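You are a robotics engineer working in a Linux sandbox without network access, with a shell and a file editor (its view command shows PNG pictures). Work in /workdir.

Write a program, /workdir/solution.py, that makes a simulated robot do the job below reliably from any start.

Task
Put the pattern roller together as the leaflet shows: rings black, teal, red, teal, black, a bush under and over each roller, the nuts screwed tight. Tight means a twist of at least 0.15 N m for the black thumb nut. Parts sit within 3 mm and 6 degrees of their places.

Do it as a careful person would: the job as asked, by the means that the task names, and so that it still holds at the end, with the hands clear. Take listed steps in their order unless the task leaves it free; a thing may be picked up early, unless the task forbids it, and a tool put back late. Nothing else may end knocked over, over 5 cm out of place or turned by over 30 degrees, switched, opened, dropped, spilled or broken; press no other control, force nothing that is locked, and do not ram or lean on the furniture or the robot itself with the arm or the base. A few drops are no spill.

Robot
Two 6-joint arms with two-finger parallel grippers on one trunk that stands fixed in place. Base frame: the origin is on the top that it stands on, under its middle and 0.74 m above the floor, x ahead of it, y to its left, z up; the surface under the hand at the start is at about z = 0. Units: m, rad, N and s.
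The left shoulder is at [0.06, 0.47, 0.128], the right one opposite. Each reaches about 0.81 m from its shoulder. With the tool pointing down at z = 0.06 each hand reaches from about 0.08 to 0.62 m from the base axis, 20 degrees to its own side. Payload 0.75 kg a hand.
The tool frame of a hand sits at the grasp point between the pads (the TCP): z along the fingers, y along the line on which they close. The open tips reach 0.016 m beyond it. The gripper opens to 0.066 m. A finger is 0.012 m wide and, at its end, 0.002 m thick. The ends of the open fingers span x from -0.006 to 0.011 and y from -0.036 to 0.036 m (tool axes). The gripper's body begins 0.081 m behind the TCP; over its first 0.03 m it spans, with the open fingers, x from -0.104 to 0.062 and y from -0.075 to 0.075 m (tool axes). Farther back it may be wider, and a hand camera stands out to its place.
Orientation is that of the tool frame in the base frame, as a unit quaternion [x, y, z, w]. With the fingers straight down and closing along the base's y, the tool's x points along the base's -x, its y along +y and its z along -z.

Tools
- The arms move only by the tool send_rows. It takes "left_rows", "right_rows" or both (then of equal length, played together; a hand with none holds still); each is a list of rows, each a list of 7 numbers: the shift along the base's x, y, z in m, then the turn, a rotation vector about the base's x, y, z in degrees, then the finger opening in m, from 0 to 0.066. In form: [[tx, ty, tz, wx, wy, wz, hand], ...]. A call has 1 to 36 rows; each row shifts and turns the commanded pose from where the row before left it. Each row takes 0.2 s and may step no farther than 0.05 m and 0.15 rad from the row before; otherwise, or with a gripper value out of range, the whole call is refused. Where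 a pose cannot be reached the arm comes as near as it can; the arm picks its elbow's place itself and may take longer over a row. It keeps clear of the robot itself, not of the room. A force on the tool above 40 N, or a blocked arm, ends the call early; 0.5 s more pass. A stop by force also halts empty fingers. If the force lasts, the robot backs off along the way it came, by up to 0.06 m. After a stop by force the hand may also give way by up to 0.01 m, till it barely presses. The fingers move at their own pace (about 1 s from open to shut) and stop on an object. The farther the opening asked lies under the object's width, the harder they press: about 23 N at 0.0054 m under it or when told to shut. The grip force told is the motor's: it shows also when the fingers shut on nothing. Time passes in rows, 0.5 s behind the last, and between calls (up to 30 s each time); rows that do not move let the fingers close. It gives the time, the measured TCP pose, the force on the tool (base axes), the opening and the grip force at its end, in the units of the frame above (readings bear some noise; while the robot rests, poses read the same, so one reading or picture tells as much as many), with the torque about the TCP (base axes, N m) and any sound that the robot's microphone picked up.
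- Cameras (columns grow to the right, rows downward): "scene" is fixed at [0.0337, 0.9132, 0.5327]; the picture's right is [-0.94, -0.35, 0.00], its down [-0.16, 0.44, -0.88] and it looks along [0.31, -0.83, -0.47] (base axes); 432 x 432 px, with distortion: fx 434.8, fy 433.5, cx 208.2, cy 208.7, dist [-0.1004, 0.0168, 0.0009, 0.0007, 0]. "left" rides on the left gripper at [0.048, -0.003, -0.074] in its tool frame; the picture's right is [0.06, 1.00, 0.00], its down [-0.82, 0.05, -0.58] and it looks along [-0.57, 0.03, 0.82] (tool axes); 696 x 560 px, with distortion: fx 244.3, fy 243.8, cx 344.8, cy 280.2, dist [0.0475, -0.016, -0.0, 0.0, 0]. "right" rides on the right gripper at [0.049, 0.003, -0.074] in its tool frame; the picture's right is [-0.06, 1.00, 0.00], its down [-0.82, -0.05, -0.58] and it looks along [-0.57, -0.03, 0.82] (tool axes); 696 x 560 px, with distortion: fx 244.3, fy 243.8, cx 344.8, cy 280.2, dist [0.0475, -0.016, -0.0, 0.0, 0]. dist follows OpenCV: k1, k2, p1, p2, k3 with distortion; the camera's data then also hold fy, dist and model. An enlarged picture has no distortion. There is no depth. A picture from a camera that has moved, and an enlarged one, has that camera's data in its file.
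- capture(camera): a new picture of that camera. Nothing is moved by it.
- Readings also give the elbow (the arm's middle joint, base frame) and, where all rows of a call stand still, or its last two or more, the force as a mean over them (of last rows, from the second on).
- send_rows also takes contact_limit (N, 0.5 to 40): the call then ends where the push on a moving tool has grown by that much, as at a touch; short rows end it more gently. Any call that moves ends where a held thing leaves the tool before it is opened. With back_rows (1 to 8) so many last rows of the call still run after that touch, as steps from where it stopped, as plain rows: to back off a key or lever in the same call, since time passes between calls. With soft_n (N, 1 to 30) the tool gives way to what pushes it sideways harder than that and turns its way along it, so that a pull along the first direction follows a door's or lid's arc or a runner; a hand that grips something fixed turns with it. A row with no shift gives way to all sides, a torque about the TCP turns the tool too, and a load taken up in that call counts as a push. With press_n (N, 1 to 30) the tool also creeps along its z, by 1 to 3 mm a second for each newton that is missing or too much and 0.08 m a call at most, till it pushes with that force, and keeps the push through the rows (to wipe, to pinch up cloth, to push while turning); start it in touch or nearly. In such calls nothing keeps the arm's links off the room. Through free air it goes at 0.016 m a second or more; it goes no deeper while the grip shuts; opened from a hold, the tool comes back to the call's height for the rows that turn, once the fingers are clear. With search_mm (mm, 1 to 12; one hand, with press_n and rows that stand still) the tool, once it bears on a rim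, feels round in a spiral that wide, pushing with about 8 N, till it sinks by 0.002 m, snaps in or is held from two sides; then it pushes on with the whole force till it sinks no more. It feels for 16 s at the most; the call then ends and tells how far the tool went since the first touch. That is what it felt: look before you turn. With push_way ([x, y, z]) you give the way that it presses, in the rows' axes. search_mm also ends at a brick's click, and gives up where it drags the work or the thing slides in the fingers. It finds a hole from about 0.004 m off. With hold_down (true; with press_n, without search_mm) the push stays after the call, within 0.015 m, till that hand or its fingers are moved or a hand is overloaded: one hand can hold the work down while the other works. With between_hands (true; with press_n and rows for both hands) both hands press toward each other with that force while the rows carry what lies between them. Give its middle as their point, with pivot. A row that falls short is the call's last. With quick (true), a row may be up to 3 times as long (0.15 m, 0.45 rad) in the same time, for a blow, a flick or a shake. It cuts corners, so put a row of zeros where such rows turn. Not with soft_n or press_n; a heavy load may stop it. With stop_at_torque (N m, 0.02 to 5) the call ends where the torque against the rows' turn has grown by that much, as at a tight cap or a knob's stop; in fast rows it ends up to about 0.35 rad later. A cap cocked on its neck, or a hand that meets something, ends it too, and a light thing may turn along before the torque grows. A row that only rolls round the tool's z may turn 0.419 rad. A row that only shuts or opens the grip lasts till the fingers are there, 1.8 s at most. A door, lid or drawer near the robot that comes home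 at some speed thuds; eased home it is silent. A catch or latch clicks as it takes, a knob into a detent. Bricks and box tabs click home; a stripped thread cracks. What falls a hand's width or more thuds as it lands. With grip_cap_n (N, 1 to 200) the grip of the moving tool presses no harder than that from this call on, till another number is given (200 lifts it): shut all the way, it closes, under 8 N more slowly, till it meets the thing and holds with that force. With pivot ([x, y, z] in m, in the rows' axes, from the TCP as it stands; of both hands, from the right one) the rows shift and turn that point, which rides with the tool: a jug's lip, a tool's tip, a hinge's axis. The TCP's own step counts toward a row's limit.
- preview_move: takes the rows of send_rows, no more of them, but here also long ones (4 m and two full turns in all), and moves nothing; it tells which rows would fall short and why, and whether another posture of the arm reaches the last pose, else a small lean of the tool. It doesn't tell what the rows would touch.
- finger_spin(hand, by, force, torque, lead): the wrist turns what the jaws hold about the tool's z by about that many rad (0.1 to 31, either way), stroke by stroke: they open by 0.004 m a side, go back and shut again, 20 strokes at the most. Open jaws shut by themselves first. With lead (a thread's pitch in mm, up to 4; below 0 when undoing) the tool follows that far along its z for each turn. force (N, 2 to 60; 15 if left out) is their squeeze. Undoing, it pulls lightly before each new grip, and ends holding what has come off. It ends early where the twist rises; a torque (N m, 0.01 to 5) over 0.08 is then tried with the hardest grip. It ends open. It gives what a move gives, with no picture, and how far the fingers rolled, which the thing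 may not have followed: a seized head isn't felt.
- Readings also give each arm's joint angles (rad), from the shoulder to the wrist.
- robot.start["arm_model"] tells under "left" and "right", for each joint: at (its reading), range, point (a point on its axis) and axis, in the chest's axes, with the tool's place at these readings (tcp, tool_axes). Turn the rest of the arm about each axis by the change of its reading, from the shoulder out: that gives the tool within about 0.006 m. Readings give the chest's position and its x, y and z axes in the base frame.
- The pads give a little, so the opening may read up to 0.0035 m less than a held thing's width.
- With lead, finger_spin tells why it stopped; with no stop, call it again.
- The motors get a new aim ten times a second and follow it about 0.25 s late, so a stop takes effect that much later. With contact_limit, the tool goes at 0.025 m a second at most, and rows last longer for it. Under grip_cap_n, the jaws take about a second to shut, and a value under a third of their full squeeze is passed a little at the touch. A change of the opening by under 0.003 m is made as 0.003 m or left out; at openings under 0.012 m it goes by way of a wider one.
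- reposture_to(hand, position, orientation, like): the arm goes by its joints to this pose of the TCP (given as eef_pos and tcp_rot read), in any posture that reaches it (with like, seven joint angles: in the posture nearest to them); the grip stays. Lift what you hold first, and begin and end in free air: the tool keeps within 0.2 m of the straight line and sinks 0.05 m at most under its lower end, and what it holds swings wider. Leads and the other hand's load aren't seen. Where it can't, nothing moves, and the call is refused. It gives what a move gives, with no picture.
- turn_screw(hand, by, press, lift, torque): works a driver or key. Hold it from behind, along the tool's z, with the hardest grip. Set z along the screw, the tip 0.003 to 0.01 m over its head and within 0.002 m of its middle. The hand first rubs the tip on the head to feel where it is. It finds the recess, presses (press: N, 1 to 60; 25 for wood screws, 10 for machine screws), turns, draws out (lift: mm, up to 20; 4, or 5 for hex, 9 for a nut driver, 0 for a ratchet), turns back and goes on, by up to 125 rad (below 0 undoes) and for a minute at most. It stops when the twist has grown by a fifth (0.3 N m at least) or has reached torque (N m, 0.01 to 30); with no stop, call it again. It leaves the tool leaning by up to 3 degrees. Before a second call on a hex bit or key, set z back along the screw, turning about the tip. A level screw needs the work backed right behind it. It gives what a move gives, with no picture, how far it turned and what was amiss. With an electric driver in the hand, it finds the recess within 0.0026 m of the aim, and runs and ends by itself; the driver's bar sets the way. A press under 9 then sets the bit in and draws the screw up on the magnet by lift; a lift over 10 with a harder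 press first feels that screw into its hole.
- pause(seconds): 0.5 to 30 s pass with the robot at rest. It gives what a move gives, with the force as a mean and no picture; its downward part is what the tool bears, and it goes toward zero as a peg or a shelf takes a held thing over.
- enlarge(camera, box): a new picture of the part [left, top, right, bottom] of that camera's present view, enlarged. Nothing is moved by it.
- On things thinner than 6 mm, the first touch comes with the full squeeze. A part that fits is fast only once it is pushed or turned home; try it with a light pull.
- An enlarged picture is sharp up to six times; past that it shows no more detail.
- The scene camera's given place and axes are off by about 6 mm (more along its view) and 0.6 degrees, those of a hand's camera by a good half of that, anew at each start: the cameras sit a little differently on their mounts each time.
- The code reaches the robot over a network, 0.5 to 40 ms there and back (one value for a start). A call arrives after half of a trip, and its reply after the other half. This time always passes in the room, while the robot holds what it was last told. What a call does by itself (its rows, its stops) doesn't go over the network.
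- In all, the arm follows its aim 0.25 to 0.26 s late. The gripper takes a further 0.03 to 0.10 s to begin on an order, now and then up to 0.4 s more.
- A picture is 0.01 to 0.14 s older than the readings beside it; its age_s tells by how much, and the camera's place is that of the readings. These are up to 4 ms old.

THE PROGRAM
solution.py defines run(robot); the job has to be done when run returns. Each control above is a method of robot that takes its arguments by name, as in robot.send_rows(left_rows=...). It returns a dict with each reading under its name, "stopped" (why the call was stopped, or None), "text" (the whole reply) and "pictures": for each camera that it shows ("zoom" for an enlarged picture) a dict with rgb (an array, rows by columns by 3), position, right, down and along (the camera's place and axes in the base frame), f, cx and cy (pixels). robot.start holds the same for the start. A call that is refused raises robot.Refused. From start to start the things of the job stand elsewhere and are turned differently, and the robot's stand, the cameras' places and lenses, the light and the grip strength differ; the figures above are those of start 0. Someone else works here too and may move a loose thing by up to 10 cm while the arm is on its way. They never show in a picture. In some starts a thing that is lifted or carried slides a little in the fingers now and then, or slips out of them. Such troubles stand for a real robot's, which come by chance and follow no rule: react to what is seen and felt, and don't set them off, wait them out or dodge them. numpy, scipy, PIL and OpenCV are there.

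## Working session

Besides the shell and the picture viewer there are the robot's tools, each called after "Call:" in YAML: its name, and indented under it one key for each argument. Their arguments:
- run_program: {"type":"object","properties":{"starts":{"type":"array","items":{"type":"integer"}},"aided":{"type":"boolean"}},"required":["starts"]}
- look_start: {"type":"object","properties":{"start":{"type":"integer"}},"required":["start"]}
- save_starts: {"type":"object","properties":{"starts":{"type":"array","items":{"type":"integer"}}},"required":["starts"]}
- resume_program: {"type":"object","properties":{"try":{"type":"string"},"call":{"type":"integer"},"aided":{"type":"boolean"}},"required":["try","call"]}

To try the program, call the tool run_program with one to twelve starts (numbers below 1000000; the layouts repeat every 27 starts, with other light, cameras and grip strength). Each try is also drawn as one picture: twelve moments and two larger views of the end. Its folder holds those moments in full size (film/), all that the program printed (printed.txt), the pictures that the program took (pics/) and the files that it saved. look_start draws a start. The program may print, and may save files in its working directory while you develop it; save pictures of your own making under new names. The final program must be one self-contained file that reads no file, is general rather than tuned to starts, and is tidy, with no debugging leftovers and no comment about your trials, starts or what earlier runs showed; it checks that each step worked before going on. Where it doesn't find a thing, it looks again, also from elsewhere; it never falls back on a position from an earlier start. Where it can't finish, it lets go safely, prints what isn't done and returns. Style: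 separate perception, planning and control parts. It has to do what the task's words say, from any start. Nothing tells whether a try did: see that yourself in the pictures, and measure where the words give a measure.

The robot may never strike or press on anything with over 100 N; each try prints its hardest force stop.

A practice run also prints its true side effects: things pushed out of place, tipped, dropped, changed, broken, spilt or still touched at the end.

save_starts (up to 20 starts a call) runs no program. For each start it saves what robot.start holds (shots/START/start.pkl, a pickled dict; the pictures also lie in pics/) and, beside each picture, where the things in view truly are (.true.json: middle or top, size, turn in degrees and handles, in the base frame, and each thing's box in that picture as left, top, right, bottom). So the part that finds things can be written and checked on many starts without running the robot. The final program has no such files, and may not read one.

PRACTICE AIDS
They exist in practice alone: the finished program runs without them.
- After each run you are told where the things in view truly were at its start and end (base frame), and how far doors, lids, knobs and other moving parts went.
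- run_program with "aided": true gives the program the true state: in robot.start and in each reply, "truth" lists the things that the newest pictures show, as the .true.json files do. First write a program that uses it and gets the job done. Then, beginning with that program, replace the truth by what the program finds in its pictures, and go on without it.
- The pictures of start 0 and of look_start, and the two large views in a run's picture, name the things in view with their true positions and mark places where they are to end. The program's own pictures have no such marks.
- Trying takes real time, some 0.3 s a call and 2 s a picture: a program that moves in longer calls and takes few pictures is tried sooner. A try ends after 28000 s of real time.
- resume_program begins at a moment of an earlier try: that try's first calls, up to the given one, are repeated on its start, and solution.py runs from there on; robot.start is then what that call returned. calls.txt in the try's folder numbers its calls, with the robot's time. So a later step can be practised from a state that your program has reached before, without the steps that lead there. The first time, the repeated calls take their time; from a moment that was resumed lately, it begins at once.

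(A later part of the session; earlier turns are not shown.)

View /workdir/pics/m.png

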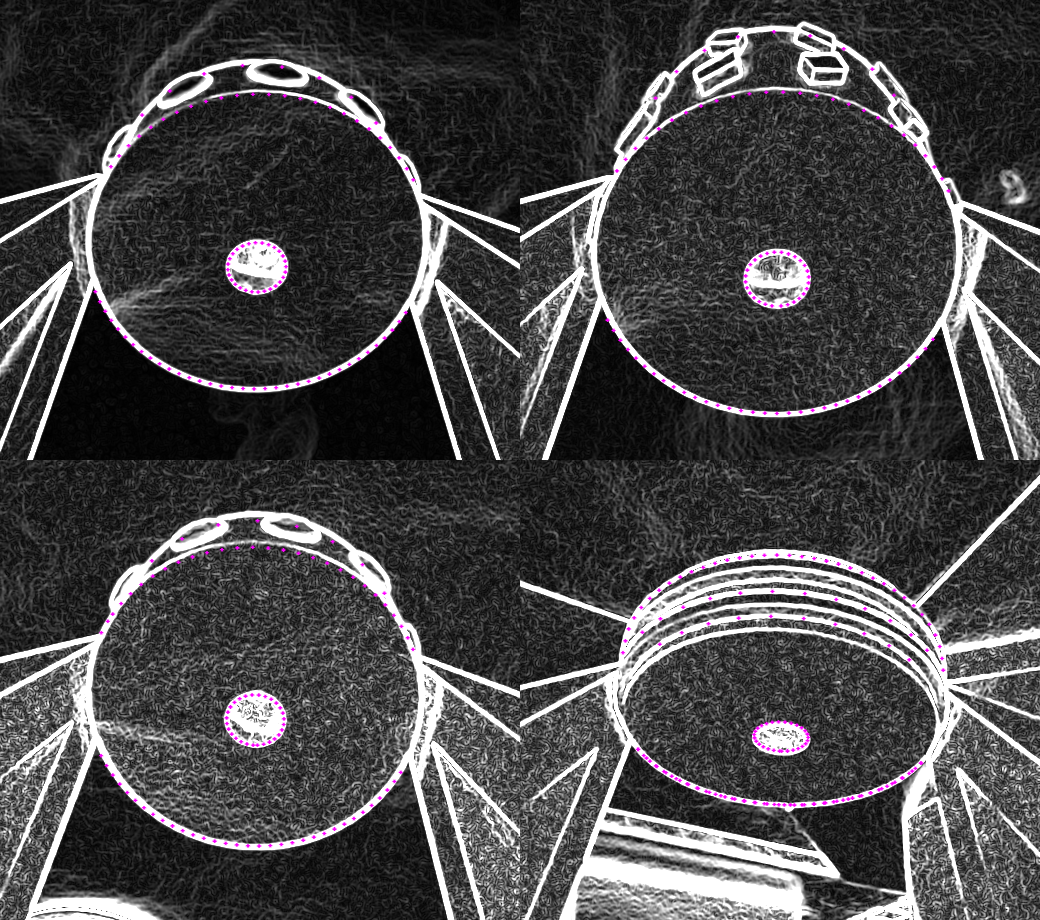

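```bash
cd /workdir; cat src/20_fit.py src/25_shapes.py
```

```text
# ======================================================================================
# Perception: fitting a shape's edges to a picture
# ======================================================================================

# A cue weighs the log colours so that the sum is higher inside an edge than outside it.
ANY = (0, 0, 0)
LIGHT, DARK = (0.3, 0.4, 0.3), (-0.3, -0.4, -0.3)
BLUE, TEAL, RED, YELLOW, WHITE = (-1, 0, 1), (-1, 1, 0), (1, -1, 0), (0.7, 0.7, -1.4), (-0.2, 0, 1.2)
NEARLY_BURNT, BURNT = np.log([240, 262])


def edge_rows(X, along, outward, cue):
    """Edge samples as rows of point, direction, way out of the shape, and cue."""
    n = len(X)
    return np.hstack([X] + [np.broadcast_to(np.asarray(v, float), (n, 3)) for v in (along, outward, cue)])


def line(a, b, outward, cue, step):
    a, b = np.asarray(a, float), np.asarray(b, float)
    n = max(2, int(norm(b - a) / step))
    return edge_rows(a + np.outer((np.arange(n) + 0.5) / n, b - a), unit(b - a), outward, cue)


def arc(centre, radius, cue, step, start=0.0, sweep=2 * math.pi):
    n = max(int(2.5 * sweep), int(radius * sweep / step), 1)
    a = start + (np.arange(n) + 0.5) / n * sweep
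    out = np.c_[np.cos(a), np.sin(a), 0 * a]
    return edge_rows(centre + radius * out, np.c_[-out[:, 1], out[:, 0], 0 * a], out, cue)


def facing(eye, x, y, radius):
    """Bearing of the eye from an upright cylinder, and half the angle of wall that it sees."""
    d = math.hypot(eye[0] - x, eye[1] - y)
    return math.atan2(eye[1] - y, eye[0] - x), math.acos(min(1.0, radius / max(d, 1e-9)))


def limbs(eye, radius, z0, z1, cue, step, x=0.0, y=0.0):
    """The two outlines of an upright cylinder's wall."""
    bearing, half = facing(eye, x, y, radius)
    rows = [np.zeros((0, 12))]
    for side in (-1, 1) if half > 0.05 else ():
        out = np.array([math.cos(bearing + side * half), math.sin(bearing + side * half), 0])
        foot = np.array([x, y, 0]) + radius * out
        rows.append(line(foot + z0 * EZ, foot + z1 * EZ, out, cue, step))
    return np.vstack(rows)


def box_edges(eye, box, cue, step, crease=ANY):
    """The outline of a box, and the creases between the faces that the eye sees."""
    rows = [np.zeros((0, 12))]
    for i in range(3):
        j, k = (i + 1) % 3, (i + 2) % 3
        for sj, sk in itertools.product((-1, 1), repeat=2):
            seen = [s * (eye[m] - box.centre[m]) > box.half[m] for m, s in ((j, sj), (k, sk))]
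            if not any(seen) or (all(seen) and crease is None):
                continue
            out = np.zeros(3)
            out[[j, k]] = sj, sk
            middle, reach = box.centre + out * box.half, np.eye(3)[i] * box.half
            rows.append(line(middle - reach, middle + reach, out, crease if all(seen) else cue, step))
    return np.vstack(rows)


def revolved(profile, count=36):
    """Points on the circles (radius, z) of a body of revolution."""
    a = np.linspace(0, 2 * math.pi, count, endpoint=False)
    return np.vstack([np.c_[radius * np.cos(a), radius * np.sin(a), z + 0 * a] for radius, z in profile])


def silhouette(eye, points, cue, step):
    """The outline of the convex hull of points."""
    seen = (points - eye) @ swing(EZ, points.mean(0) - eye)
    flat = seen[:, :2] / np.maximum(seen[:, 2:], 1e-3) * seen[:, 2].mean()
    order = cv2.convexHull(np.float32(flat / MM), returnPoints=False)[:, 0]
    order = np.r_[order, order[0]]
    length = np.r_[0, np.cumsum(np.linalg.norm(np.diff(flat[order], axis=0), axis=1))]
    at = np.linspace(0, length[-1], max(16, int(length[-1] / step)), endpoint=False)
    X = np.stack([np.interp(at, length, column) for column in points[order].T], 1)
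    along = unit(np.roll(X, -1, 0) - np.roll(X, 1, 0))
    outward = unit(np.cross(along, X - eye))
    return edge_rows(X, along, outward * np.sign(((X - X.mean(0)) * outward).sum(1, keepdims=True)), cue)


def square(half, z, cue, step):
    corners = [(half * x, half * y, z) for x, y in ((-1, -1), (1, -1), (1, 1), (-1, 1))]
    return np.vstack([line(corners[i - 1], corners[i], out, cue, step) for i, out in enumerate((-EX, -EY, EX, EY))])


def stadium(half_length, radius, z, cue, step):
    """Outline of a plate with round ends that lies along y."""
    rows = [line((s * radius, -half_length, z), (s * radius, half_length, z), s * EX, cue, step) for s in (-1, 1)]
    rows += [arc(np.array([0, s * half_length, z]), radius, cue, step, (1 - s) * math.pi / 2, math.pi) for s in (-1, 1)]
    return np.vstack(rows)


def in_the_way(eye, points, solids):
    """The solids that may stand between the eye and these points."""
    if not len(solids) or not len(points):
        return []
    middle = points.mean(0)
    ray, hubs = middle - eye, np.array([solid.centre for solid in solids]) - eye
    along = np.clip(hubs @ ray / (ray @ ray), 0, 1)
    apart = np.linalg.norm(hubs - along[:, None] * ray, axis=1) - np.linalg.norm(points - middle, axis=1).max()
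    return [solid for solid, distance in zip(solids, apart) if distance < solid.reach + 3 * MM]


def hidden(eye, points, solids):
    """Which of these points the solids hide from the eye."""
    found = np.zeros(len(points), bool)
    for solid in in_the_way(eye, points, solids):
        found |= solid.blocks(eye, points, 2 * MM)
    return found


class View:
    """A picture with its lens and its camera's pose (x right, y down, z ahead)."""

    def __init__(self, picture, T=None):
        self.rgb = np.ascontiguousarray(picture["rgb"][..., :3])
        self.focal = np.array([picture["f"], picture.get("fy", picture["f"])], float)
        self.middle = np.array([picture["cx"], picture["cy"]], float)
        self.bend = np.array(picture.get("dist", (0, 0))[:2], float)
        self.size = np.array(self.rgb.shape[1::-1])
        axes = np.c_[picture["right"], picture["down"], picture["along"]]
        self.told = pose(picture["position"], Rotation.from_matrix(axes).as_matrix())
        self.T = self.told if T is None else T
        self.log = np.log(cv2.GaussianBlur(self.rgb.astype(np.float32), (0, 0), 0.8) + 14)
        self.free, self.screens, self.trust_cues = np.ones(self.rgb.shape[:2], np.uint8), [], True

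    @property
    def eye(self):
        return self.T[:3, 3]

    def project(self, X):
        v = (X - self.eye) @ self.T[:3, :3]
        x = v[..., :2] / np.maximum(v[..., 2:], 1e-4)
        r2 = np.minimum((x * x).sum(-1, keepdims=True), 4.0)
        return x * (1 + self.bend[0] * r2 + self.bend[1] * r2 * r2) * self.focal + self.middle

    def ray(self, uv):
        x = bent = (np.asarray(uv, float) - self.middle) / self.focal
        for _ in range(5):
            r2 = (x * x).sum(-1, keepdims=True)
            x = bent / (1 + self.bend[0] * r2 + self.bend[1] * r2 * r2)
        return unit(np.concatenate([x, np.ones_like(x[..., :1])], -1)) @ self.T[:3, :3].T

    def on_level(self, uv, z):
        d = self.ray(uv)
        return self.eye + d * (z - self.eye[2]) / np.minimum(d[..., 2:], -1e-3)

    def pixel_size(self, X):
        return max(float((X - self.eye) @ self.T[:3, 2]), 0.02) / self.focal[0]

    def shows(self, uv, margin=3):
        """Which pixels lie in the picture and aren't covered by the hand."""
        inside = ((uv >= margin) & (uv < self.size - margin)).all(-1)
        at = np.clip(uv, 0, self.size - 1).astype(int)
        return inside & (self.free[at[..., 1], at[..., 0]] > 0)

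    def sample(self, uv):
        uv = uv.astype(np.float32)
        return cv2.remap(self.log, uv[..., 0], uv[..., 1], cv2.INTER_LINEAR, borderMode=cv2.BORDER_REPLICATE)


class Sighting:
    """A shape's visible edge samples in one view, each with the likeliest picture edges near it."""

    def __init__(self, view, shape, T, reach, screens):
        eye = apply(inverse(T), view.eye)
        rows = shape.edges(eye, shape.spacing * view.pixel_size(T[:3, 3]))
        X = apply(T, rows[:, :3])
        uv = view.project(X)
        keep = view.shows(uv)
        rows, X, uv = rows[keep], X[keep], uv[keep]
        keep = np.ones(len(X), bool)
        for solid in shape.solids:
            keep &= ~solid.blocks(eye, rows[:, :3], -0.25 * MM)
        short = X + unit(view.eye - X) * 3 * MM
        for solid in in_the_way(view.eye, X, screens):
            keep &= ~solid.blocks(view.eye, short, 0.7 * MM)
        rows, X, uv = rows[keep], X[keep], uv[keep]
        along = unit(view.project(X + 1e-4 * rows[:, 3:6] @ T[:3, :3].T) - uv)
        normal = np.c_[along[:, 1], -along[:, 0]]
        outward = view.project(X + 1e-4 * rows[:, 6:9] @ T[:3, :3].T) - uv
        normal *= np.where((normal * outward).sum(1) < 0, -1, 1)[:, None]
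        self.view, self.points, self.uv, self.normal = view, rows[:, :3], uv, normal
        if len(X):
            self.offset, self.strength = self.search(along, rows[:, 9:] * view.trust_cues, reach, shape.contrast)
            either_side = view.sample(uv[:, None] + np.array([[-2], [2]]) * normal[:, None])
            self.washed_out = shape.pale & (either_side.min((1, 2)) > NEARLY_BURNT)

    def search(self, along, cue, reach, contrast):
        steps = np.arange(-reach - 2, reach + 3.0)
        track = self.uv[:, None] + steps[:, None] * self.normal[:, None]
        colour = sum(self.view.sample(track + t * along[:, None]) for t in (-1.5, 0, 1.5)) / 3
        drop = colour[:, :-2] - colour[:, 2:]
        slope = np.where(cue.any(1)[:, None], np.einsum("nmc,nc->nm", drop, cue), 0.6 * np.linalg.norm(drop, axis=2))
        before, at, after = slope[:, :-2], slope[:, 1:-1], slope[:, 2:]
        peak = (at >= before) & (at > after) & (at > 0.25 * contrast) & self.view.shows(track[:, 2:-2], 1)
        strength = np.where(peak, at * at / (at * at + contrast * contrast), 0)
        strength *= np.sqrt(np.maximum(at, 0) / np.maximum(np.where(peak, at, 0).max(1, keepdims=True), 1e-6)).clip(0, 1)
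        offset = steps[2:-2] + 0.5 * (before - after) / np.minimum(before - 2 * at + after, -1e-6)
        best = np.argsort(-strength * (1 - 0.3 * (steps[2:-2] / reach) ** 2), axis=1)[:, :3]
        return np.take_along_axis(np.where(peak, offset, 0), best, 1), np.take_along_axis(strength, best, 1)

    def match(self, T, tolerance):
        """How far each sample is from its picture edge with the shape at T, and the weight of that."""
        moved = ((self.view.project(apply(T, self.points)) - self.uv) * self.normal).sum(1)
        miss = self.offset - moved[:, None]
        weight = self.strength / (1 + (miss / tolerance) ** 2) ** 2
        best = weight.argmax(1)[:, None]
        return np.take_along_axis(miss, best, 1)[:, 0], np.take_along_axis(weight, best, 1)[:, 0]

    def slopes(self, T, pivot):
        X = apply(T, self.points)
        uv = self.view.project(X)
        by_shift = np.stack([((self.view.project(X + 1e-5 * e) - uv) * self.normal).sum(1) for e in np.eye(3)], 1) * 1e5
        return np.hstack([by_shift, np.cross(X - pivot, by_shift)])


# score: mean support of the visible edge samples; weakest: that on the worst side; information: about the pivot, without the prior
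Fit = namedtuple("Fit", "T score weakest count information")
COMPASS = revolved([(1, 0)], 8)[:, :2]


def fit_shape(views, shape, T, prior, reaches, screens=(), expected=None, pivot=None):
    """Refines a shape's pose, searching for its edges ever closer (reaches, in pixels)."""
    expected = T if expected is None else expected
    anchor = np.zeros(3) if pivot is None else apply(inverse(expected), pivot)
    information, sightings = np.zeros((6, 6)), []
    for reach in reaches:
        sightings = [s for s in (Sighting(v, shape, T, int(reach), screens) for v in views) if len(s.points)]
        if sum(len(s.points) for s in sightings) < 8:
            return Fit(T, 0.0, 0.0, 0, np.zeros((6, 6)))
        slopes = np.vstack([s.slopes(T, apply(T, anchor)) for s in sightings])
        for tolerance in np.maximum(reach * np.array([0.8, 0.55, 0.4, 0.3]), 1.0):
            miss, weight = np.hstack([s.match(T, tolerance) for s in sightings])
            weighted = slopes.T * weight / tolerance ** 2
            information = weighted @ slopes
            pull = np.r_[apply(expected, anchor) - apply(T, anchor), gap(T, expected)[3:]]
            T = nudged(T, np.linalg.solve(information + prior, weighted @ miss + prior @ pull), apply(T, anchor))
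    support, weakest, count = 0.0, 0.0, 0
    for sighting in sightings:
        weight = sighting.match(T, 2.0)[1]
        telling = (weight > 0.5) | ~sighting.washed_out
        weight, sides = weight[telling], np.maximum(sighting.normal[telling] @ COMPASS.T, 0) ** 3
        weakest += len(weight) * ((weight @ sides + 0.2) / (sides.sum(0) + 1)).min()
        support, count = support + float(weight.sum()), count + len(weight)
    return Fit(T, support / max(count, 1), weakest / max(count, 1), count, information)


# ======================================================================================
# Perception: what the things look like
# ======================================================================================
# The world frame has its origin on the table under the cage's middle rod, with y toward the end rod.
# A shape lists its edges as an eye sees them, a sample every so many pixels (spacing). The edges of a
# pale one may vanish in a burnt-out picture. A part is looked at with pixels no smaller than finest.

PITCH = 53.25 * MM
BOARD_TOP, JIG_TOP, CAGE_FLOOR, SHOULDER, TIP = 14 * MM, 36 * MM, 41 * MM, 156 * MM, 168 * MM
END_ROD, MIDDLE_ROD, POST = PITCH, 0.0, -PITCH
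BOARD = Box((-0.145, -0.44, -0.1), (0.185, 0.40, BOARD_TOP))
JIG = Box((-0.036, -0.09, BOARD_TOP), (0.036, 0.09, JIG_TOP))
SQUARE_POST = Box((-5.65 * MM, POST - 5.65 * MM, CAGE_FLOOR), (5.65 * MM, POST + 5.65 * MM, SHOULDER))
RODS = [Cylinder(4 * MM, CAGE_FLOOR, SHOULDER, 0, y) for y in (END_ROD, MIDDLE_ROD)]
STUDS = [Cylinder(3 * MM, SHOULDER, TIP, 0, y) for y in (END_ROD, MIDDLE_ROD, POST)]
POSTS = [SQUARE_POST, *RODS, *STUDS]
HANDLE_PEG = Box((-0.072, -0.2635, BOARD_TOP), (-0.058, -0.2495, 0.055))
FIXTURES = [JIG, Box((-0.02, -0.073, JIG_TOP), (0.02, 0.073, CAGE_FLOOR)), HANDLE_PEG,
            *[Box((0.096, y - 5 * MM, 0), (0.153, y + 5 * MM, 0.026)) for y in (-0.0345, 0.0345)]]
FLOORS = [Box((-0.6, -1.5, -0.5), (0.5, 1.5, 0)), BOARD]
LEAFLET = Placed(Box((0, -0.235, 0), (0.3, 0.215, 0.32)), pose((0.2, 0, 0), about_y(29.5 * DEG)))
SURROUNDINGS = [Box((0.39, -1.5, 0), (0.9, 1.5, 1)), Box((0.21, -0.235, 0), (0.5, 0.215, 0.02)), LEAFLET,
                Box((-0.04, -0.56, 0), (0.08, -0.5, 0.035)), Box((-0.3, -1.2, 0), (0.4, -0.56, 0.1)),
                Box((-0.3, 0.58, 0), (0.4, 1.2, 0.1))]
PLATE_STORE = np.array([0.125, 0, 28.5 * MM])
WORK_AREA = Box((-0.26, -0.54, -1), (0.3, 0.54, 1))


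def slab_outline(eye, z0, z1, cue, step):
    """Outline of a side plate that lies between two levels."""
    near, far = (z1, z0) if eye[2] > (z0 + z1) / 2 else (z0, z1)
    rows = stadium(PITCH, 19.8 * MM, near, cue, step)
    rows[((eye - rows[:, :3]) * rows[:, 6:9]).sum(1) > 0, 2] = far
    return rows


class Bench:
    """The board with the jig and the cage in it."""

    spacing, contrast, pale = 7, 0.1, True
    solids = [JIG, SQUARE_POST, *RODS]

    def __init__(self, board=True, cage=True):
        self.board, self.cage = board, cage

    def edges(self, eye, step):
        rows = [slab_outline(eye, JIG_TOP + 1 * MM, CAGE_FLOOR, BLUE, 0.7 * step)]
        if self.board:
            corners = [BOARD.centre + BOARD.half * (x, y, 1) for x, y in ((-1, -1), (1, -1), (1, 1), (-1, 1))]
            rows += [line(corners[i - 1], corners[i], out, LIGHT, 1.5 * step) for i, out in enumerate((-EX, -EY, EX, EY))]
        if self.cage:
            rows += [box_edges(eye, JIG, YELLOW, step, None), box_edges(eye, SQUARE_POST, ANY, step, None)]
            rows += [limbs(eye, 4 * MM, CAGE_FLOOR, SHOULDER, ANY, step, 0, y) for y in (END_ROD, MIDDLE_ROD)]
        return np.vstack(rows)


class Cage:
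    """The cage seen from near by, with its studs."""

    spacing, contrast, pale = 7, 0.1, True
    solids = [SQUARE_POST, *RODS, *[Cylinder(2.8 * MM, SHOULDER, TIP - 1 * MM, 0, y) for y in (END_ROD, MIDDLE_ROD, POST)]]

    def edges(self, eye, step):
        rows = [slab_outline(eye, JIG_TOP + 1 * MM, CAGE_FLOOR, BLUE, 1.5 * step), box_edges(eye, SQUARE_POST, ANY, 2 * step, None)]
        rows += [limbs(eye, 4 * MM, CAGE_FLOOR, SHOULDER - 1 * MM, ANY, 2 * step, 0, y) for y in (END_ROD, MIDDLE_ROD)]
        for y in (END_ROD, MIDDLE_ROD, POST):
            bearing, half = facing(eye, 0, y, 3 * MM)
            rows += [limbs(eye, 2.9 * MM, SHOULDER + 1 * MM, TIP - 1 * MM, ANY, step / 2, 0, y),
                     arc(np.array([0, y, TIP]), 2 * MM, ANY, step / 2),
                     arc(np.array([0, y, TIP - 1 * MM]), 2.9 * MM, ANY, step / 2, bearing + half, 2 * math.pi - 2 * half)]
        return np.vstack(rows)


class Fingers:
    """The two fingers in the tool frame. Their corners are given as x, y beyond the pad, z in mm."""

    spacing, contrast, pale, solids = 5, 0.15, False, []
    TIP_NEAR, TIP_FAR, TIP_OUT = (8.15, -0.1, 16), (-1.74, -0.1, 16), (8.15, 1.6, 16)
    ROOT_FAR, ROOT_OUT = (-20.7, 5.17, -35), (16.1, 19.7, -25)
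    BLADE = [TIP_NEAR, TIP_FAR, TIP_OUT, ROOT_OUT, ROOT_FAR, (-28, 7, -55), (16, 7, -45)]
    BASE = [ROOT_OUT, (19, 31, -36), (27, 33, -46), (28, 42, -66), (28, 7, -66), (-28, 7, -55), (-28, 7, -78), (-28, 42, -78)]

    def __init__(self, opening):
        self.opening = opening

    def corners(self, corners, side):
        return (np.array(corners) * MM + EY * self.opening / 2) * (1, side, 1)

    def edges(self, eye, step):
        rows = []
        for side in (-1, 1):
            near, far, out, root_far, root_out = self.corners(
                [self.TIP_NEAR, self.TIP_FAR, self.TIP_OUT, self.ROOT_FAR, self.ROOT_OUT], side)
            rows += [line(0.9 * near + 0.1 * far, 0.9 * far + 0.1 * near, -side * EY, DARK, 1 * MM),
                     line(0.97 * far + 0.03 * root_far, root_far, -side * EY, DARK, 1.8 * MM),
                     line(0.95 * out + 0.05 * root_out, root_out, EX, DARK, 1.5 * MM)]
        return np.vstack(rows)

    def mask(self, view, tool):
        """Marks what the hand hides in a picture of its own camera."""
        rail = np.array([(x, y, z) for x in (-0.03, 0.033) for y in (-0.078, 0.078) for z in (-0.080, -0.11)])
        bodies = [self.corners(body, side) for body in (self.BLADE, self.BASE) for side in (-1, 1)]
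        for corners in bodies + [rail]:
            mix = np.linspace(0, 1, 9)[:, None, None, None]
            X = apply(tool, (mix * corners[:, None] + (1 - mix) * corners[None]).reshape(-1, 3))
            X = X[(X - view.eye) @ view.T[:3, 2] > 4 * MM]
            if len(X) > 2:
                outline = cv2.convexHull(np.clip(view.project(X), -4000, 4000).astype(np.int32))
                cv2.fillConvexPoly(view.free, outline, 0)
        view.free = cv2.erode(view.free, np.ones((3 + 2 * int(view.focal[0] / 160),) * 2, np.uint8))


class Round:
    """A cylindrical part with a bore along z. Like every part, it has its origin in the middle of the bore."""

    spacing, contrast, finest, bore, reversible = 4, 0.1, 0.17 * MM, 4.5 * MM, True

    def __init__(self, name, radius, height, cue, relief=0.0):
        self.name, self.cue, self.pale = name, cue, cue is WHITE
        self.radius, self.height, self.relief = radius * MM, height * MM, relief * MM
        self.width = 2 * (self.radius + self.relief)
        self.solids = [Cylinder(self.radius, -self.height / 2, self.height / 2)]
        self.hull = [Cylinder(self.width / 2, -self.height / 2, self.height / 2)]
        self.corners = revolved([(self.width / 2, -self.height / 2), (self.width / 2, self.height / 2)])

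    def edges(self, eye, step):
        bearing, half = facing(eye, 0, 0, self.radius)
        rows = [] if self.relief else [limbs(eye, self.radius, -self.height / 2, self.height / 2, self.cue, step)]
        for way in (-1, 1):
            face = way * self.height / 2 * EZ
            if eye[2] * way > self.height / 2:
                rows += [arc(face, self.radius, self.cue, step, bearing + half, 2 * math.pi - 2 * half),
                         arc(face, self.radius, ANY, step, bearing - half, 2 * half), arc(face, self.bore, ANY, step / 2)]
            elif half > 0.05:
                rows.append(arc(face, self.radius, self.cue, step * (3 if self.relief else 1), bearing - half, 2 * half))
                rows[-1][:, 8] = way
        return np.vstack(rows or [np.zeros((0, 12))])


class Ribbed(Round):
    """A ring with two ribs round it."""

    RIB = (1.7 * MM, 4.65 * MM)

    def __init__(self, *arguments, **options):
        super().__init__(*arguments, **options)
        profile = [(self.radius, self.height / 2), (self.width / 2, self.RIB[1])]
        self.outline = revolved([(radius, way * z) for radius, z in profile for way in (-1, 1)], 72)

    def edges(self, eye, step):
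        way, (bearing, half) = math.copysign(1, eye[2]), facing(eye, 0, 0, self.radius)
        rows = [silhouette(eye, self.outline, ANY, step)]
        if abs(eye[2]) > self.height:
            face = way * self.height / 2 * EZ
            rows += [arc(face, self.bore, ANY, step / 2), arc(face, self.radius, self.cue, step, bearing + half, 2 * math.pi - 2 * half)]
            rows += [arc(way * z * EZ, radius, cue, 2 * step, bearing - 0.7 * half, 1.4 * half)
                     for z, radius, cue in ((self.RIB[1], self.radius, DARK), (self.RIB[0], self.width / 2, LIGHT)) if half > 0.05]
        return np.vstack(rows)


class Nut:
    """A knurled base with a blind bore, under a dome."""

    name, cue, spacing, contrast, pale, finest, reversible = "thumb nut", DARK, 3, 0.1, False, 0.33 * MM, False
    height, width, bore = 20 * MM, 24.4 * MM, 3.25 * MM
    corners = revolved(np.array([(11.75, -10), (11.75, 0.2), (8.6, 4.6), (6.9, 7.5), (4.5, 9.3), (1, 10)]) * MM)
    solids, hull = [], [Cylinder(12.2 * MM, -10 * MM, 1 * MM), Cylinder(8.5 * MM, 1 * MM, 10 * MM)]

    def edges(self, eye, step):
        aside = unit(cross(EZ, eye)) * (11.75 + min(0.55, norm(unit(eye)[:2]))) * MM
        ridges = [side * aside + z * EZ for side in (-1, 1) for z in (-9 * MM, -0.5 * MM)]
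        rows = [silhouette(eye, np.vstack([self.corners, ridges]), DARK, step)]
        if eye[2] < -self.height:
            rows.append(arc(-self.height / 2 * EZ, self.bore, ANY, step / 2))
        return np.vstack(rows)


class Handle:
    """A square sleeve with a wooden grip along -y."""

    name, cue, spacing, contrast, pale, finest, reversible = "handle", DARK, 5, 0.1, False, 0.25 * MM, True
    height, width, bore = 115 * MM, 24 * MM, 6.85 * MM
    SLEEVE = Box(np.array([-11.65, -11.65, -57.2]) * MM, np.array([11.65, 11.65, 57.2]) * MM)
    ALONG_GRIP = pose(R=turn(EX * math.pi / 2))
    GRIP = apply(ALONG_GRIP, revolved(np.array([(9, 30), (12.3, 38), (13.2, 60), (14.1, 85), (13.6, 110), (12.1, 130), (9, 134)]) * MM))
    solids = [SLEEVE, Placed(Cylinder(12 * MM, 38 * MM, 130 * MM), ALONG_GRIP), Placed(Cylinder(8.8 * MM, 0, 38 * MM), ALONG_GRIP)]
    hull = [SLEEVE, Placed(Cylinder(14 * MM, 34 * MM, 134 * MM), ALONG_GRIP), solids[2]]
    corners = np.vstack([SLEEVE.surface(1), GRIP])

    def edges(self, eye, step):
        rows = [box_edges(eye, self.SLEEVE, DARK, step, None), silhouette(eye, self.GRIP, YELLOW, step)]
        rows[1] = rows[1][rows[1][:, 1] < -33 * MM]
        if abs(eye[2]) > self.height / 2:
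            rows.append(square(self.bore, math.copysign(self.SLEEVE.half[2], eye[2]), DARK, step))
        return np.vstack(rows)


class SidePlate:
    """A flat bar along y, with a hole for each stud."""

    name, cue, spacing, contrast, pale, finest, reversible = "side plate", BLUE, 5, 0.1, False, 0.2 * MM, True
    height, width, bore = 5 * MM, 39.6 * MM, 3.7 * MM
    solids = hull = [Box((-width / 2, -PITCH, -height / 2), (width / 2, PITCH, height / 2)),
                     Cylinder(width / 2, -height / 2, height / 2, 0, PITCH), Cylinder(width / 2, -height / 2, height / 2, 0, -PITCH)]
    corners = np.vstack([solid.surface(5 * MM) for solid in hull[1:]])

    def edges(self, eye, step):
        face = math.copysign(self.height / 2, eye[2])
        holes = [arc(np.array([0, y, face]), self.bore, ANY, step / 2) for y in (-PITCH, 0, PITCH)]
        return np.vstack([slab_outline(eye, -self.height / 2, self.height / 2, BLUE, step), *holes])


BUSH, FOAM = Round("white bush", 11, 9, WHITE), Round("foam roller", 24.4, 96, YELLOW)
BLACK_RING = Ribbed("black ring", 25.7, 13, DARK, relief=1.35)
TEAL_RING, RED_RING = Round("teal ring", 26, 17, TEAL, relief=1.3), Round("red ring", 26, 36, RED, relief=1.3)
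NUT, HANDLE, PLATE = Nut(), Handle(), SidePlate()
KIT = {FOAM: 1, RED_RING: 1, TEAL_RING: 2, PLATE: 1, HANDLE: 1, BLACK_RING: 2, BUSH: 4, NUT: 3}
```

```bash
cd /workdir; cat src/60_job.py
```

```text
# ======================================================================================
# Control: the two arms at the bench
# ======================================================================================

class Workplace:
    """Moves the arms about among the things and keeps the map of them up to date."""

    FIRST_LOOKS = [(0.33, 0.16, 0), (0.28, 0.08, 40), (0.36, 0.1, -40), (0.25, 0.25, -30)]
    TOUR = [((-0.05, 0.14, 0.24), -40, 0), ((0.02, 0.16, 0.22), 40, -10), ((-0.03, 0.06, 0.22), -90, 15), ((0.08, 0.2, 0.2), 90, -10)]
    SPOTS = np.array([(x, y, 0.03) for x in np.arange(-0.22, 0.25, 0.04) for y in np.arange(-0.5, 0.48, 0.04)
                      if LEAFLET.distance(np.array([x, y, 0.03])) > 0.01 and JIG.distance(np.array([x, y, 0.03])) > 0.01])

    def __init__(self, robot):
        self.link, self.scene = Link(robot), Scene()
        self.hands = [Hand(self.link, side) for side in ("left", "right")]
        self.parked = set()

    def other(self, hand):
        return self.hands[hand is self.hands[0]]

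    def holder(self):
        return next((hand for hand in self.hands if hand.load), None)

    def note_lost(self, shape, place):
        """Marks where to begin the search for a part."""
        self.scene.loose.append(Part(shape, resting(shape, place, np.eye(3)), 0.0))

    def park_posture(self, hand):
        return hand.chain.solve(pose((0.25, math.copysign(0.44, hand.chain.shoulder[1]), 0.28), DOWN))

    def other_arm(self, hand):
        """The other arm where it waits while this one works."""
        return arm_solids(self.other(hand).model, self.park_posture(self.other(hand)))

    def space(self, hand, opening=0.0):
        load = load_clusters(hand.load.shape, hand.load.T) if hand.load else ()
        return Space(hand.model, self.scene.solids() + self.other_arm(hand), max(opening, hand.width), load)

    def travel(self, hand, goal, opening=None):
        self.park(self.other(hand))
        self.parked.discard(hand)
        if opening is not None and abs(opening - hand.opening) > 2 * MM and self.space(hand, opening).room([hand.q])[0] > 5 * MM:
            hand.grip(opening)
        hand.swing_to(self.space(hand).route(hand.q, goal))
        if opening is not None and abs(opening - hand.opening) > 2 * MM:
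            hand.grip(opening)

    def park(self, hand):
        if hand not in self.parked:
            hand.swing_to(self.space(hand).route(hand.q, self.park_posture(hand)))
            self.parked.add(hand)

    def look(self, hand, points=None, **options):
        view = hand.look(points, **options)
        view.screens = self.other_arm(hand) + trunk_solids(hand.model)
        if hand.load:
            view.screens += [Placed(solid, hand.model.tool(view.q)) for solid in hand.load.solids]
        return view

    def look_round(self, hand, others=()):
        """Takes a whole picture, and corrects the arm's model and the map by it."""
        view, held = self.look(hand), [hand.load] if hand.load else []
        if register(view, self.scene.screens(view, bench=False)):
            self.scene.review(view)
            for shape in KIT:
                if self.scene.lacking(shape, held) > 0:
                    self.scene.discover(shape, [view], others, held)
            self.scene.tidy(held)
        return view

    def get_bearings(self):
        """Finds the bench with each hand's camera, learns how the arms truly move, and maps the parts."""
        for hand in self.hands:
            hand.swing_to([self.park_posture(hand)], WIDE_OPEN)
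            self.parked.add(hand)
        views = []
        for hand in self.hands:
            own = self.find_bench_with(hand)
            side = math.copysign(1, hand.chain.shoulder[1])
            for (x, y, z), yaw, pitch in self.TOUR:
                hand.swing_to([hand.posture(pose((x, side * (y + 0.04) - 0.04, z), tool_axes(side * yaw * DEG, pitch * DEG)))])
                own.append(hand.look())
                register(own[-1])
            for view in self.sweep(hand, Hand.look, own):
                register(view)
            hand.model.mount = find_mount(own, hand.told_mount)
            hand.model.restart(hand.model.stand)
            views += [view for view in own if register(view)]
            hand.swing_to([self.park_posture(hand)])
        for view in views:
            view.screens = self.other_arm(view.hand) + trunk_solids(view.hand.model)
        for shape in KIT:
            self.scene.discover(shape, views)

    def find_bench_with(self, hand):
        side, views = math.copysign(1, hand.chain.shoulder[1]), [hand.first_view]
        for x, y, yaw in self.FIRST_LOOKS:
            hand.swing_to([hand.posture(pose((x, side * y, 0.24), tool_axes(side * yaw * DEG)))])
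            views.append(hand.look())
            hand.model.mount = find_mount(views, hand.told_mount)
            views[-1].T = hand.model.camera(views[-1].q)
            bench = find_bench(views[-1])
            if bench:
                hand.model.restart(inverse(pose(bench.T[:3, 3] * (1, 1, 0), about_z(math.atan2(bench.T[1, 0], bench.T[0, 0])))))
                register(views[-1])
                return views[-1:]
        raise Trouble("the bench with the cage wasn't found")

    def sweep(self, hand, look, views):
        """Looks over a hand's side of the bench till all of it has been seen twice. Yields each new view."""
        side = math.copysign(1, hand.chain.shoulder[1])
        spots = self.SPOTS[side * (self.SPOTS[:, 1] + 0.04) > -0.05]
        seen = sum((well_seen(view, spots) for view in views), np.zeros(len(spots)))
        for _ in range(8):
            wanted = np.array([1, 0.3, 0])[np.minimum(seen, 2).astype(int)]
            space = Space(hand.model, self.scene.solids(), WIDE_OPEN)
            q, clear = survey_posture(space, hand.q, spots, wanted, self.scene.screens(), hand.lens)
            if q is None or wanted @ clear < 2.5:
                return
            hand.swing_to(space.route(hand.q, q), WIDE_OPEN)
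            seen += clear
            views.append(look(hand))
            yield views[-1]

    def search(self, shape, hands):
        """Looks over the bench again until a part of this shape turns up."""
        for hand in hands:
            self.travel(hand, self.park_posture(hand), WIDE_OPEN)
            views = []
            for _ in self.sweep(hand, lambda hand: self.look_round(hand, views), views):
                if self.scene.trusted(shape):
                    return
        raise Trouble(f"no {shape.name} was found")

    def examine(self, hand, part):
        """Looks at a part from near by, and from another side if its attitude is in doubt."""
        shape, eyes, fits = part.shape, [], []
        for _ in range(3):
            distance = 0.05 + 0.35 * np.ptp(shape.corners, axis=0).max()
            screens = self.scene.screens(without=part)
            self.travel(hand, viewpoint(self.space(hand, WIDE_OPEN), hand.q, part.points, screens, distance, eyes), WIDE_OPEN)
            self.look_round(hand)
            if part.merit == 0:
                break
            view = self.look(hand, part.points, finest=shape.finest)
            eyes.append(view.eye)
            screens = self.scene.screens(view, part)
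            if fits:
                fits = [(earlier, fit_part([view], shape, earlier.T, 2 * MM, screens, tip=0.08)) for earlier in fits[:6]]
                fits = sorted((fit._replace(score=(fit.score + earlier.score) / 2) for earlier, fit in fits), key=lambda fit: -worth(fit))
            else:
                fits = [fit_part([view], shape, part.T, 4 * MM, screens)]
                if shape not in (HANDLE, PLATE):
                    fits += fit_any_attitude(view, shape, view.project(fits[0].T[:3, 3]), screens, 12, 3 * MM)
                fits = sorted((fit for fit in fits if is_at_rest(shape, fit.T)), key=lambda fit: -worth(fit))
            note("examine", shape.name, [(round(fit.score, 2), round(tilt_of(shape, fit.T) / DEG)) for fit in fits[:5]], fits and fits[0].T[:3, 3] / MM)
            if fits and worth(fits[0]) > 0.5 and (len(eyes) > 1 or (shape is not NUT and worth(fits[0]) > 0.65)):
                part.T, part.merit = above_ground(shape, fits[0].T, view.eye), worth(fits[0])
                return
            if not fits or worth(fits[0]) < 0.3:
                break
        part.merit = 0.0
        raise Trouble(f"the {shape.name} isn't where it was")

    def measure_load(self, hand, view=None):
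        """Finds how the part lies in the fingers."""
        part = hand.load
        if not hand.has_load:
            raise Trouble(f"the {part.shape.name} has slipped out of the fingers")
        view = view or self.look(hand, apply(hand.tool, part.points), finest=part.shape.finest)
        fit = fit_held(view, part.shape, part.T)
        note("held", round(fit.score, 2), fit.count, gap(part.T, fit.T)[:3] / MM, gap(part.T, fit.T)[3:] / DEG)
        if worth(fit) < 0.3:
            raise Trouble(f"the {part.shape.name} can't be made out in the fingers")
        part.T = fit.T

    def take(self, hand, part, pick):
        """Goes to a part, looks once more, grips it and lifts it."""
        to_tool = inverse(pick.hold.held)
        part.T = part.T @ pick.symmetry
        T = part.T @ to_tool
        self.travel(hand, hand.posture(shifted(T, -pick.back * T[:3, 2])), pick.opening)
        view = self.look(hand, part.points, finest=part.shape.finest)
        fit = fit_part([view], part.shape, part.T, 2.5 * MM, self.scene.screens(view, part), 1 * MM, tip=0.02)
        note("before", round(fit.score, 2), fit.count, gap(part.T, fit.T)[:3] / MM, gap(part.T, fit.T)[3:] / DEG)
        if worth(fit) < 0.4:
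            raise Trouble(f"the {part.shape.name} isn't where it was")
        part.T = above_ground(part.shape, fit.T, view.eye)
        T = part.T @ to_tool
        hand.settle(shifted(T, -pick.back * T[:3, 2]), 1 * MM, T[:3, 2], PAD)
        hand.slide(T)
        note("at part", (T[:3, :3].T @ gap(T, hand.tool)[:3]) / MM)
        hand.held_width = hand.grip(0)
        note("grip", hand.width / MM, hand.reading("finger_force"))
        if abs(hand.width - pick.hold.width) > 6 * MM:
            hand.grip(pick.opening)
            hand.slide(shifted(T, -pick.back * T[:3, 2]))
            raise Trouble(f"the fingers missed the {part.shape.name}")
        self.scene.loose.remove(part)
        way_up = part.T[:3, 2] * np.sign(part.T[2, 2]) if lift_of(part) > 0.03 else EZ
        lifted = shifted(T, lift_of(part) * way_up)
        hand.load, part.T, part.failures = part, inverse(hand.tool) @ part.T, 0
        part.T[1, 3] = pick.hold.held[1, 3]
        hand.slide(lifted)
        self.measure_load(hand)

    def plan_put(self, hand, seat):
        hold = Hold(hand.load.T, hand.width, 0.0)
        return plan_put(hand.model, self.scene.solids() + self.other_arm(hand), hold, seat, hand.q, slack=0.02)

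    def let_go(self, hand, T, rise, parts):
        """Opens the fingers, notes the part among these and goes straight up to so far above T."""
        part, hand.load = hand.load, None
        part.T = hand.tool @ part.T
        parts.append(part)
        hand.grip(hand.width + LET_GO + 2 * MM)
        hand.slide(shifted(T, rise * EZ))
        note("left", gap(shifted(T, rise * EZ), hand.tool)[:3] / MM)
        return part

    def put_down(self, hand, seats):
        """Puts the held part on the first of these seats on the board that the arm can manage."""
        for seat in seats:
            put = self.plan_put(hand, seat)
            if put:
                self.travel(hand, hand.posture(shifted(put.pose @ inverse(hand.load.T), seat.hover * EZ)))
                self.look_round(hand)
                self.measure_load(hand)
                T = put.pose @ inverse(hand.load.T)
                hand.settle(shifted(T, seat.hover * EZ), 3 * MM)
                hand.slide(shifted(T, put.release * EZ))
                part = self.let_go(hand, T, seat.hover, self.scene.loose)
                part.T = resting(part.shape, put.pose[:3, 3], put.pose[:3, :3] if tilt_of(part.shape, put.pose) > 0.6 else np.eye(3))
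                return
        raise Trouble(f"there is nowhere to put the {hand.load.shape.name} down")

    def set_aside(self, hand):
        """Puts the held part down on the board, upright if it can."""
        part = hand.load
        spots = free_spots(self.scene, part, [hand.model])
        ways = [LYING] if part.shape is HANDLE else [UPRIGHT, LYING]
        self.put_down(hand, [board_seat(part.shape, spot, tilts) for tilts in ways for spot in spots[:4]])


# ======================================================================================
# The job
# ======================================================================================

def stacked(stud, bottom, *shapes):
    levels = bottom + np.cumsum([0] + [shape.height for shape in shapes])
    return [(shape, stud, level) for shape, level in zip(shapes, levels)]


ROLLER_BOTTOM, ROLLER_TOP = CAGE_FLOOR + BUSH.height, CAGE_FLOOR + BUSH.height + FOAM.height
STEPS = [(BUSH, END_ROD, CAGE_FLOOR), (BUSH, MIDDLE_ROD, CAGE_FLOOR),
         *stacked(END_ROD, ROLLER_BOTTOM, BLACK_RING, TEAL_RING, RED_RING, TEAL_RING, BLACK_RING),
         (FOAM, MIDDLE_ROD, ROLLER_BOTTOM), (BUSH, END_ROD, ROLLER_TOP), (BUSH, MIDDLE_ROD, ROLLER_TOP),
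         (HANDLE, POST, CAGE_FLOOR), (PLATE, MIDDLE_ROD, SHOULDER),
         *[(NUT, stud, SHOULDER + PLATE.height) for stud in (POST, END_ROD, MIDDLE_ROD)]]
WRIST_END, FINGERTIPS, TIGHT = 2.8, 16 * MM * EZ, 0.15
NUT_OPENING, ABOVE_NUT = NUT.width + 13 * MM, 15 * MM * EZ
STUD_NAMES = {END_ROD: "end rod", MIDDLE_ROD: "middle rod", POST: "square post"}


class Job(Workplace):
    steps_done = 0

    def plan(self, hand, part, seat):
        choice = [SPINNING_HOLD] if part.shape is NUT and seat.stud is not None else None
        return plan_transfer(hand.model, self.scene, self.other_arm(hand), part, seat, hand.q, choice)

    def best_plan(self, part, seat):
        plans = [(self.plan(hand, part, seat), hand) for hand in self.hands]
        return min((plan for plan in plans if plan[0]), key=lambda plan: plan[0].cost + 0.15 * (plan[1] in self.parked), default=None)

    def nearest_hands(self, place):
        return sorted(self.hands, key=lambda hand: norm(hand.model.links(hand.q)[0] - place))

    def fetch(self, shape, seat):
        """Takes a part so that it can go on its seat, setting it down elsewhere first if need be. Returns the hand."""
        for _ in range(4):
            if not self.scene.trusted(shape):
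                self.search(shape, self.nearest_hands(next((part.place for part in self.scene.loose if part.shape is shape), EY)))
            options = [(part, self.best_plan(part, seat)) for part in self.scene.trusted(shape)]
            part, plan = min(options, key=lambda option: option[0].failures + 0.6 * (option[1] is None)
                             + 2 * max(0.0, 0.65 - option[0].merit) + norm(option[0].place))
            part.failures += 1
            self.examine(plan[1] if plan else self.nearest_hands(part.place)[0], part)
            plan = self.best_plan(part, seat)
            if plan:
                note("plan", plan[1].side, round(plan[0].cost, 2), plan[0].hold.held[:3, 2], plan[0].opening, plan[0].back)
                self.take(plan[1], part, plan[0])
                return plan[1]
            self.restage(part, seat)
        raise Trouble(f"no {shape.name} could be taken the right way")

    def restage(self, part, seat):
        """Moves a part to where it can be taken the right way, or at least turns it a step toward upright."""
        stages = [(LYING, False)] if part.shape is HANDLE else [(UPRIGHT, True), (UPRIGHT, False), (LYING, False)]
        for (tilts, last), hand in itertools.product(stages, self.nearest_hands(part.place)):
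            spots = free_spots(self.scene, part, [each.model for each in (self.hands if last else [hand])])
            seats = [board_seat(part.shape, spot, tilts) for spot in spots if not last or self.can_finish_from(part, spot, seat)]
            for k, stage in enumerate(seats[:3]):
                pick = self.plan(hand, part, stage)
                if pick:
                    note("restage", hand.side, tilts[0], last, stage.poses[0][0][:3, 3] / MM, round(pick.cost, 2), pick.hold.held[:3, 2])
                    self.take(hand, part, pick)
                    self.put_down(hand, seats[k:])
                    part.failures = -1
                    return
        raise Trouble(f"the {part.shape.name} can't be gripped where it lies")

    def can_finish_from(self, part, spot, seat):
        was, part.T = part.T, resting(part.shape, spot, np.eye(3))
        plan = self.best_plan(part, seat)
        part.T = was
        return plan is not None

    def line_up(self, hand, seat):
        """Brings the held part over its stud by sight. Returns the tool's pose at the seat, and the put."""
        part, put = hand.load, self.plan_put(hand, seat)
        if put is None:
            raise Trouble(f"the {part.shape.name} is held so that it can't go on")
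        over = shifted(put.pose @ inverse(part.T), seat.hover * EZ)
        self.travel(hand, inspection_posture(self.space(hand), over, seat.stud, part.solids, hand.present_lens()))
        self.look_round(hand)
        tip = np.array([(0, seat.stud, z) for z in (SHOULDER - 0.01, TIP)])
        view = self.look(hand, np.vstack([tip, apply(hand.tool, part.points)]), finest=0.8 * part.shape.finest)
        self.measure_load(hand, view)
        view.screens = [Placed(solid, hand.model.tool(view.q)) for solid in part.solids]
        cage = fit_cage(view, self.scene.screens(view, bench=False))
        note("cage", round(cage.score, 2), cage.count, (apply(cage.T, tip[1]) - tip[1]) / MM, turn_vector(cage.T[:3, :3]) / DEG)
        T = (cage.T if worth(cage) > 0.3 else pose()) @ put.pose @ inverse(part.T)
        if hand.tool[2, 3] < T[2, 3] + seat.hover - 5 * MM:
            self.travel(hand, hand.posture(shifted(T, (seat.hover + 6 * MM) * EZ)))
        off = hand.settle(shifted(T, seat.hover * EZ), 0.5 * MM, point=apply(part.T, -part.shape.height / 2 * EZ))
        note("settled", off / MM, gap(shifted(T, seat.hover * EZ), hand.tool)[3:] / DEG)
        return T, put

    def feel_down(self, hand, T):
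        """Lowers the tool to T; where the part catches, rubs it in. Tells whether it got there."""
        for attempt in range(7):
            if attempt:
                hand.rub(shifted(T, (short - 4.5 * MM) * EZ), (2.2 + 0.3 * attempt) * MM, np.array([0, 90]) * DEG + 0.6 * attempt)
            hand.slide(T, 4 * MM)
            note("down", gap(T, hand.tool)[:3] / MM, hand.reading("wrist_force"))
            short = hand.tool[2, 3] - T[2, 3]
            if short < 4.5 * MM:
                return True
        return False

    def thread_on(self, hand, seat):
        T, put = self.line_up(hand, seat)
        past_tip = seat.hover - 16 * MM
        for rise in [past_tip] * int(past_tip > seat.entered + 4 * MM) + [seat.entered]:
            if not self.feel_down(hand, shifted(T, rise * EZ)):
                hand.slide(shifted(T, (seat.hover + 6 * MM) * EZ))
                raise Trouble(f"the {hand.load.shape.name} didn't go on")
        if put.release < seat.entered:
            hand.slide(shifted(T, put.release * EZ), 10 * MM)
            short = hand.tool[2, 3] - T[2, 3] - put.release
            if short > 3 * MM:
                hand.slide(shifted(T, (put.release - min(short, 8 * MM)) * EZ))
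            note("seat", short / MM, gap(shifted(T, put.release * EZ), hand.tool)[:3] / MM, hand.reading("wrist_force"), put.release / MM)
        self.let_go(hand, T, seat.hover, self.scene.mounted).T = put.pose

    def check_seated(self, hand, part):
        """Makes sure that a part sits where it belongs, if need be from other sides."""
        eyes = []
        for _ in range(3):
            if eyes:
                screens = self.scene.screens(without=part)
                self.travel(hand, viewpoint(self.space(hand, WIDE_OPEN), hand.q, part.points, screens, 0.08, eyes), WIDE_OPEN)
                self.look_round(hand)
            view = self.look(hand, part.points, finest=part.shape.finest)
            eyes.append(view.eye)
            fit = fit_part([view], part.shape, part.T, 2.5 * MM, self.scene.screens(view, part), tip=0.03)
            off = fit.T[:3, 3] - part.place - 1.5 * MM * EZ
            note("seated", round(fit.score, 2), fit.count, gap(part.T, fit.T)[:3] / MM, gap(part.T, fit.T)[3:] / DEG)
            if worth(fit) > 0.45 and norm(off) < 4 * MM:
                return
        self.give_up_on(part)
        raise Trouble(f"the {part.shape.name} isn't on its seat")

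    def give_up_on(self, part):
        self.scene.mounted.remove(part)
        self.note_lost(part.shape, part.place)

    def start_nut(self, hand, seat):
        """Presses the held nut on its stud and gives it the first turn. Returns the middle of its seat."""
        T, put = self.line_up(hand, seat)
        part, foot = hand.load, apply(T @ hand.load.T, -NUT.height / 2 * EZ)
        hand.slide(shifted(T, 2 * MM * EZ), 3 * MM)
        note("on stud", (apply(hand.tool @ part.T, -NUT.height / 2 * EZ) - foot) / MM, hand.q[5])
        hand.load, part.T = None, put.pose
        self.scene.mounted.append(part)
        try:
            twist = hand.roll(WRIST_END, 0.25)
            note("started", (apply(hand.tool, FINGERTIPS) - foot) / MM, twist)
        finally:
            self.leave_nut(hand)
        return foot

    def leave_nut(self, hand):
        hand.grip(NUT_OPENING)
        hand.slide(shifted(hand.model.tool(hand.wish), ABOVE_NUT))

    def return_to_nut(self, hand, part):
        """Brings the open fingers over a nut that is on its stud. Returns the middle of its seat."""
        foot = part.place - NUT.height / 2 * EZ
        poses = [pose(foot + FINGERTIPS + ABOVE_NUT + 10 * MM * EZ, R @ DOWN) for R in BEARINGS]
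        postures = [q for q in map(hand.model.solve, poses) if q is not None]
        if not postures:
            raise Trouble(f"the {hand.side} hand can't reach the nut")
        self.travel(hand, min(postures, key=lambda q: abs(q[5] + WRIST_END)), NUT_OPENING)
        self.look_round(hand)
        view = self.look(hand, part.points, finest=NUT.finest)
        fit = fit_part([view], NUT, shifted(part.T, 4 * MM * EZ), 3 * MM, self.scene.screens(view, part), tip=0.05)
        note("nut again", round(fit.score, 2), fit.count, gap(part.T, fit.T)[:3] / MM)
        return foot + (fit.T[:3, 3] - part.place) * (0.5, 0.5, 0) * (worth(fit) > 0.4)

    def grip_nut(self, hand, tips):
        """From above a nut, grips it with the fingertips at this point."""
        R = hand.model.tool(hand.wish)[:3, :3]
        T = pose(tips + FINGERTIPS, swing(R[:, 2], -EZ) @ R)
        off = hand.settle(shifted(T, ABOVE_NUT), 1.2 * MM)
        hand.slide(T)
        short = hand.tool[2, 3] - T[2, 3]
        if short > 1.5 * MM:
            hand.slide(shifted(T, (0.5 * MM - min(short, 5 * MM)) * EZ))
        note("at nut", off / MM, short / MM, (apply(hand.tool, FINGERTIPS) - tips) / MM)
        return abs(hand.grip(0) - NUT.width) < 6 * MM

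    def tighten(self, hand, part, foot, quick_strokes):
        """Turns a nut stroke by stroke, after the quick ones in short steps, till it holds well against the twist asked."""
        free, twists = [], [0.0]
        for stroke in range(12):
            free.append(hand.roll(-WRIST_END))
            quick_strokes *= twists[-1] < 0.8 * TIGHT
            try:
                if not self.grip_nut(hand, foot + (7 + max(0, quick_strokes - stroke)) * MM * EZ):
                    self.give_up_on(part)
                    raise Trouble("the thumb nut isn't on its stud")
                twists = [0.0] * 10
                while hand.wish[5] < WRIST_END:
                    step = 2 * WRIST_END if stroke < quick_strokes else 0.4 if twists[-1] < 0.5 * TIGHT else 0.1
                    twists.append(hand.roll(min(WRIST_END, hand.wish[5] + step)) - np.median(free))
                    if np.mean(twists[-2:]) > 2 * TIGHT or np.mean(twists[-10:]) > 1.4 * TIGHT:
                        return
            finally:
                note("turned", stroke, free[-1], (np.array(twists[10:]) * 100).astype(int), hand.wish[5], hand.width / MM, (apply(hand.tool, FINGERTIPS) - foot) / MM)
                self.leave_nut(hand)
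        raise Trouble("the thumb nut doesn't get tight")

    def screw_on(self, hand, seat, started):
        foot = self.return_to_nut(hand, self.scene.mounted[-1]) if started else self.start_nut(hand, seat)
        self.tighten(hand, self.scene.mounted[-1], foot, 0 if started else 3)

    def do_step(self, shape, stud, bottom):
        seat, before, hand = stud_seat(shape, stud, bottom), len(self.scene.mounted), None
        for _ in range(12):
            try:
                started = len(self.scene.mounted) > before
                if not started:
                    hand = self.holder() or self.fetch(shape, seat)
                if shape is NUT:
                    self.screw_on(hand, seat, started)
                elif not started:
                    self.thread_on(hand, seat)
                return self.check_seated(hand, self.scene.mounted[-1])
            except Trouble as trouble:
                print(f"{shape.name}, {STUD_NAMES[stud]}: {trouble}")
                self.recover()
        raise Trouble(f"the {shape.name} isn't on the {STUD_NAMES[stud]}")

    def recover(self):
        """Notes a part that has left the fingers, and sets one down that has failed twice as it is held."""
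        hand = self.holder()
        if hand and not hand.has_load:
            self.note_lost(hand.load.shape, hand.tool[:3, 3])
            hand.load = None
        elif hand:
            hand.load.failures += 1
            if hand.load.failures > 1:
                with contextlib.suppress(Trouble):
                    self.set_aside(hand)

    def do(self, steps):
        for step in steps:
            note("==", step[0].name, STUD_NAMES[step[1]])
            self.do_step(*step)
            self.steps_done += 1

    def withdraw(self):
        """Sets down what is still held, and takes both hands clear."""
        for hand in sorted(self.hands, key=lambda hand: hand in self.parked):
            for action in (self.set_aside,) * bool(hand.load and hand.has_load) + (self.park,):
                try:
                    action(hand)
                except Trouble as trouble:
                    print(f"Withdrawing the {hand.side} hand: {trouble}")


def run(robot):
    job = Job(robot)
    try:
        job.get_bearings()
        job.do(STEPS)
        print("The pattern roller is assembled.")
    except Trouble as trouble:
        missing = ", ".join(f"{shape.name} ({STUD_NAMES[stud]})" for shape, stud, _ in STEPS[job.steps_done:])
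        print(f"Stopped because {trouble}. Not done: {missing}.")
    job.withdraw()
```

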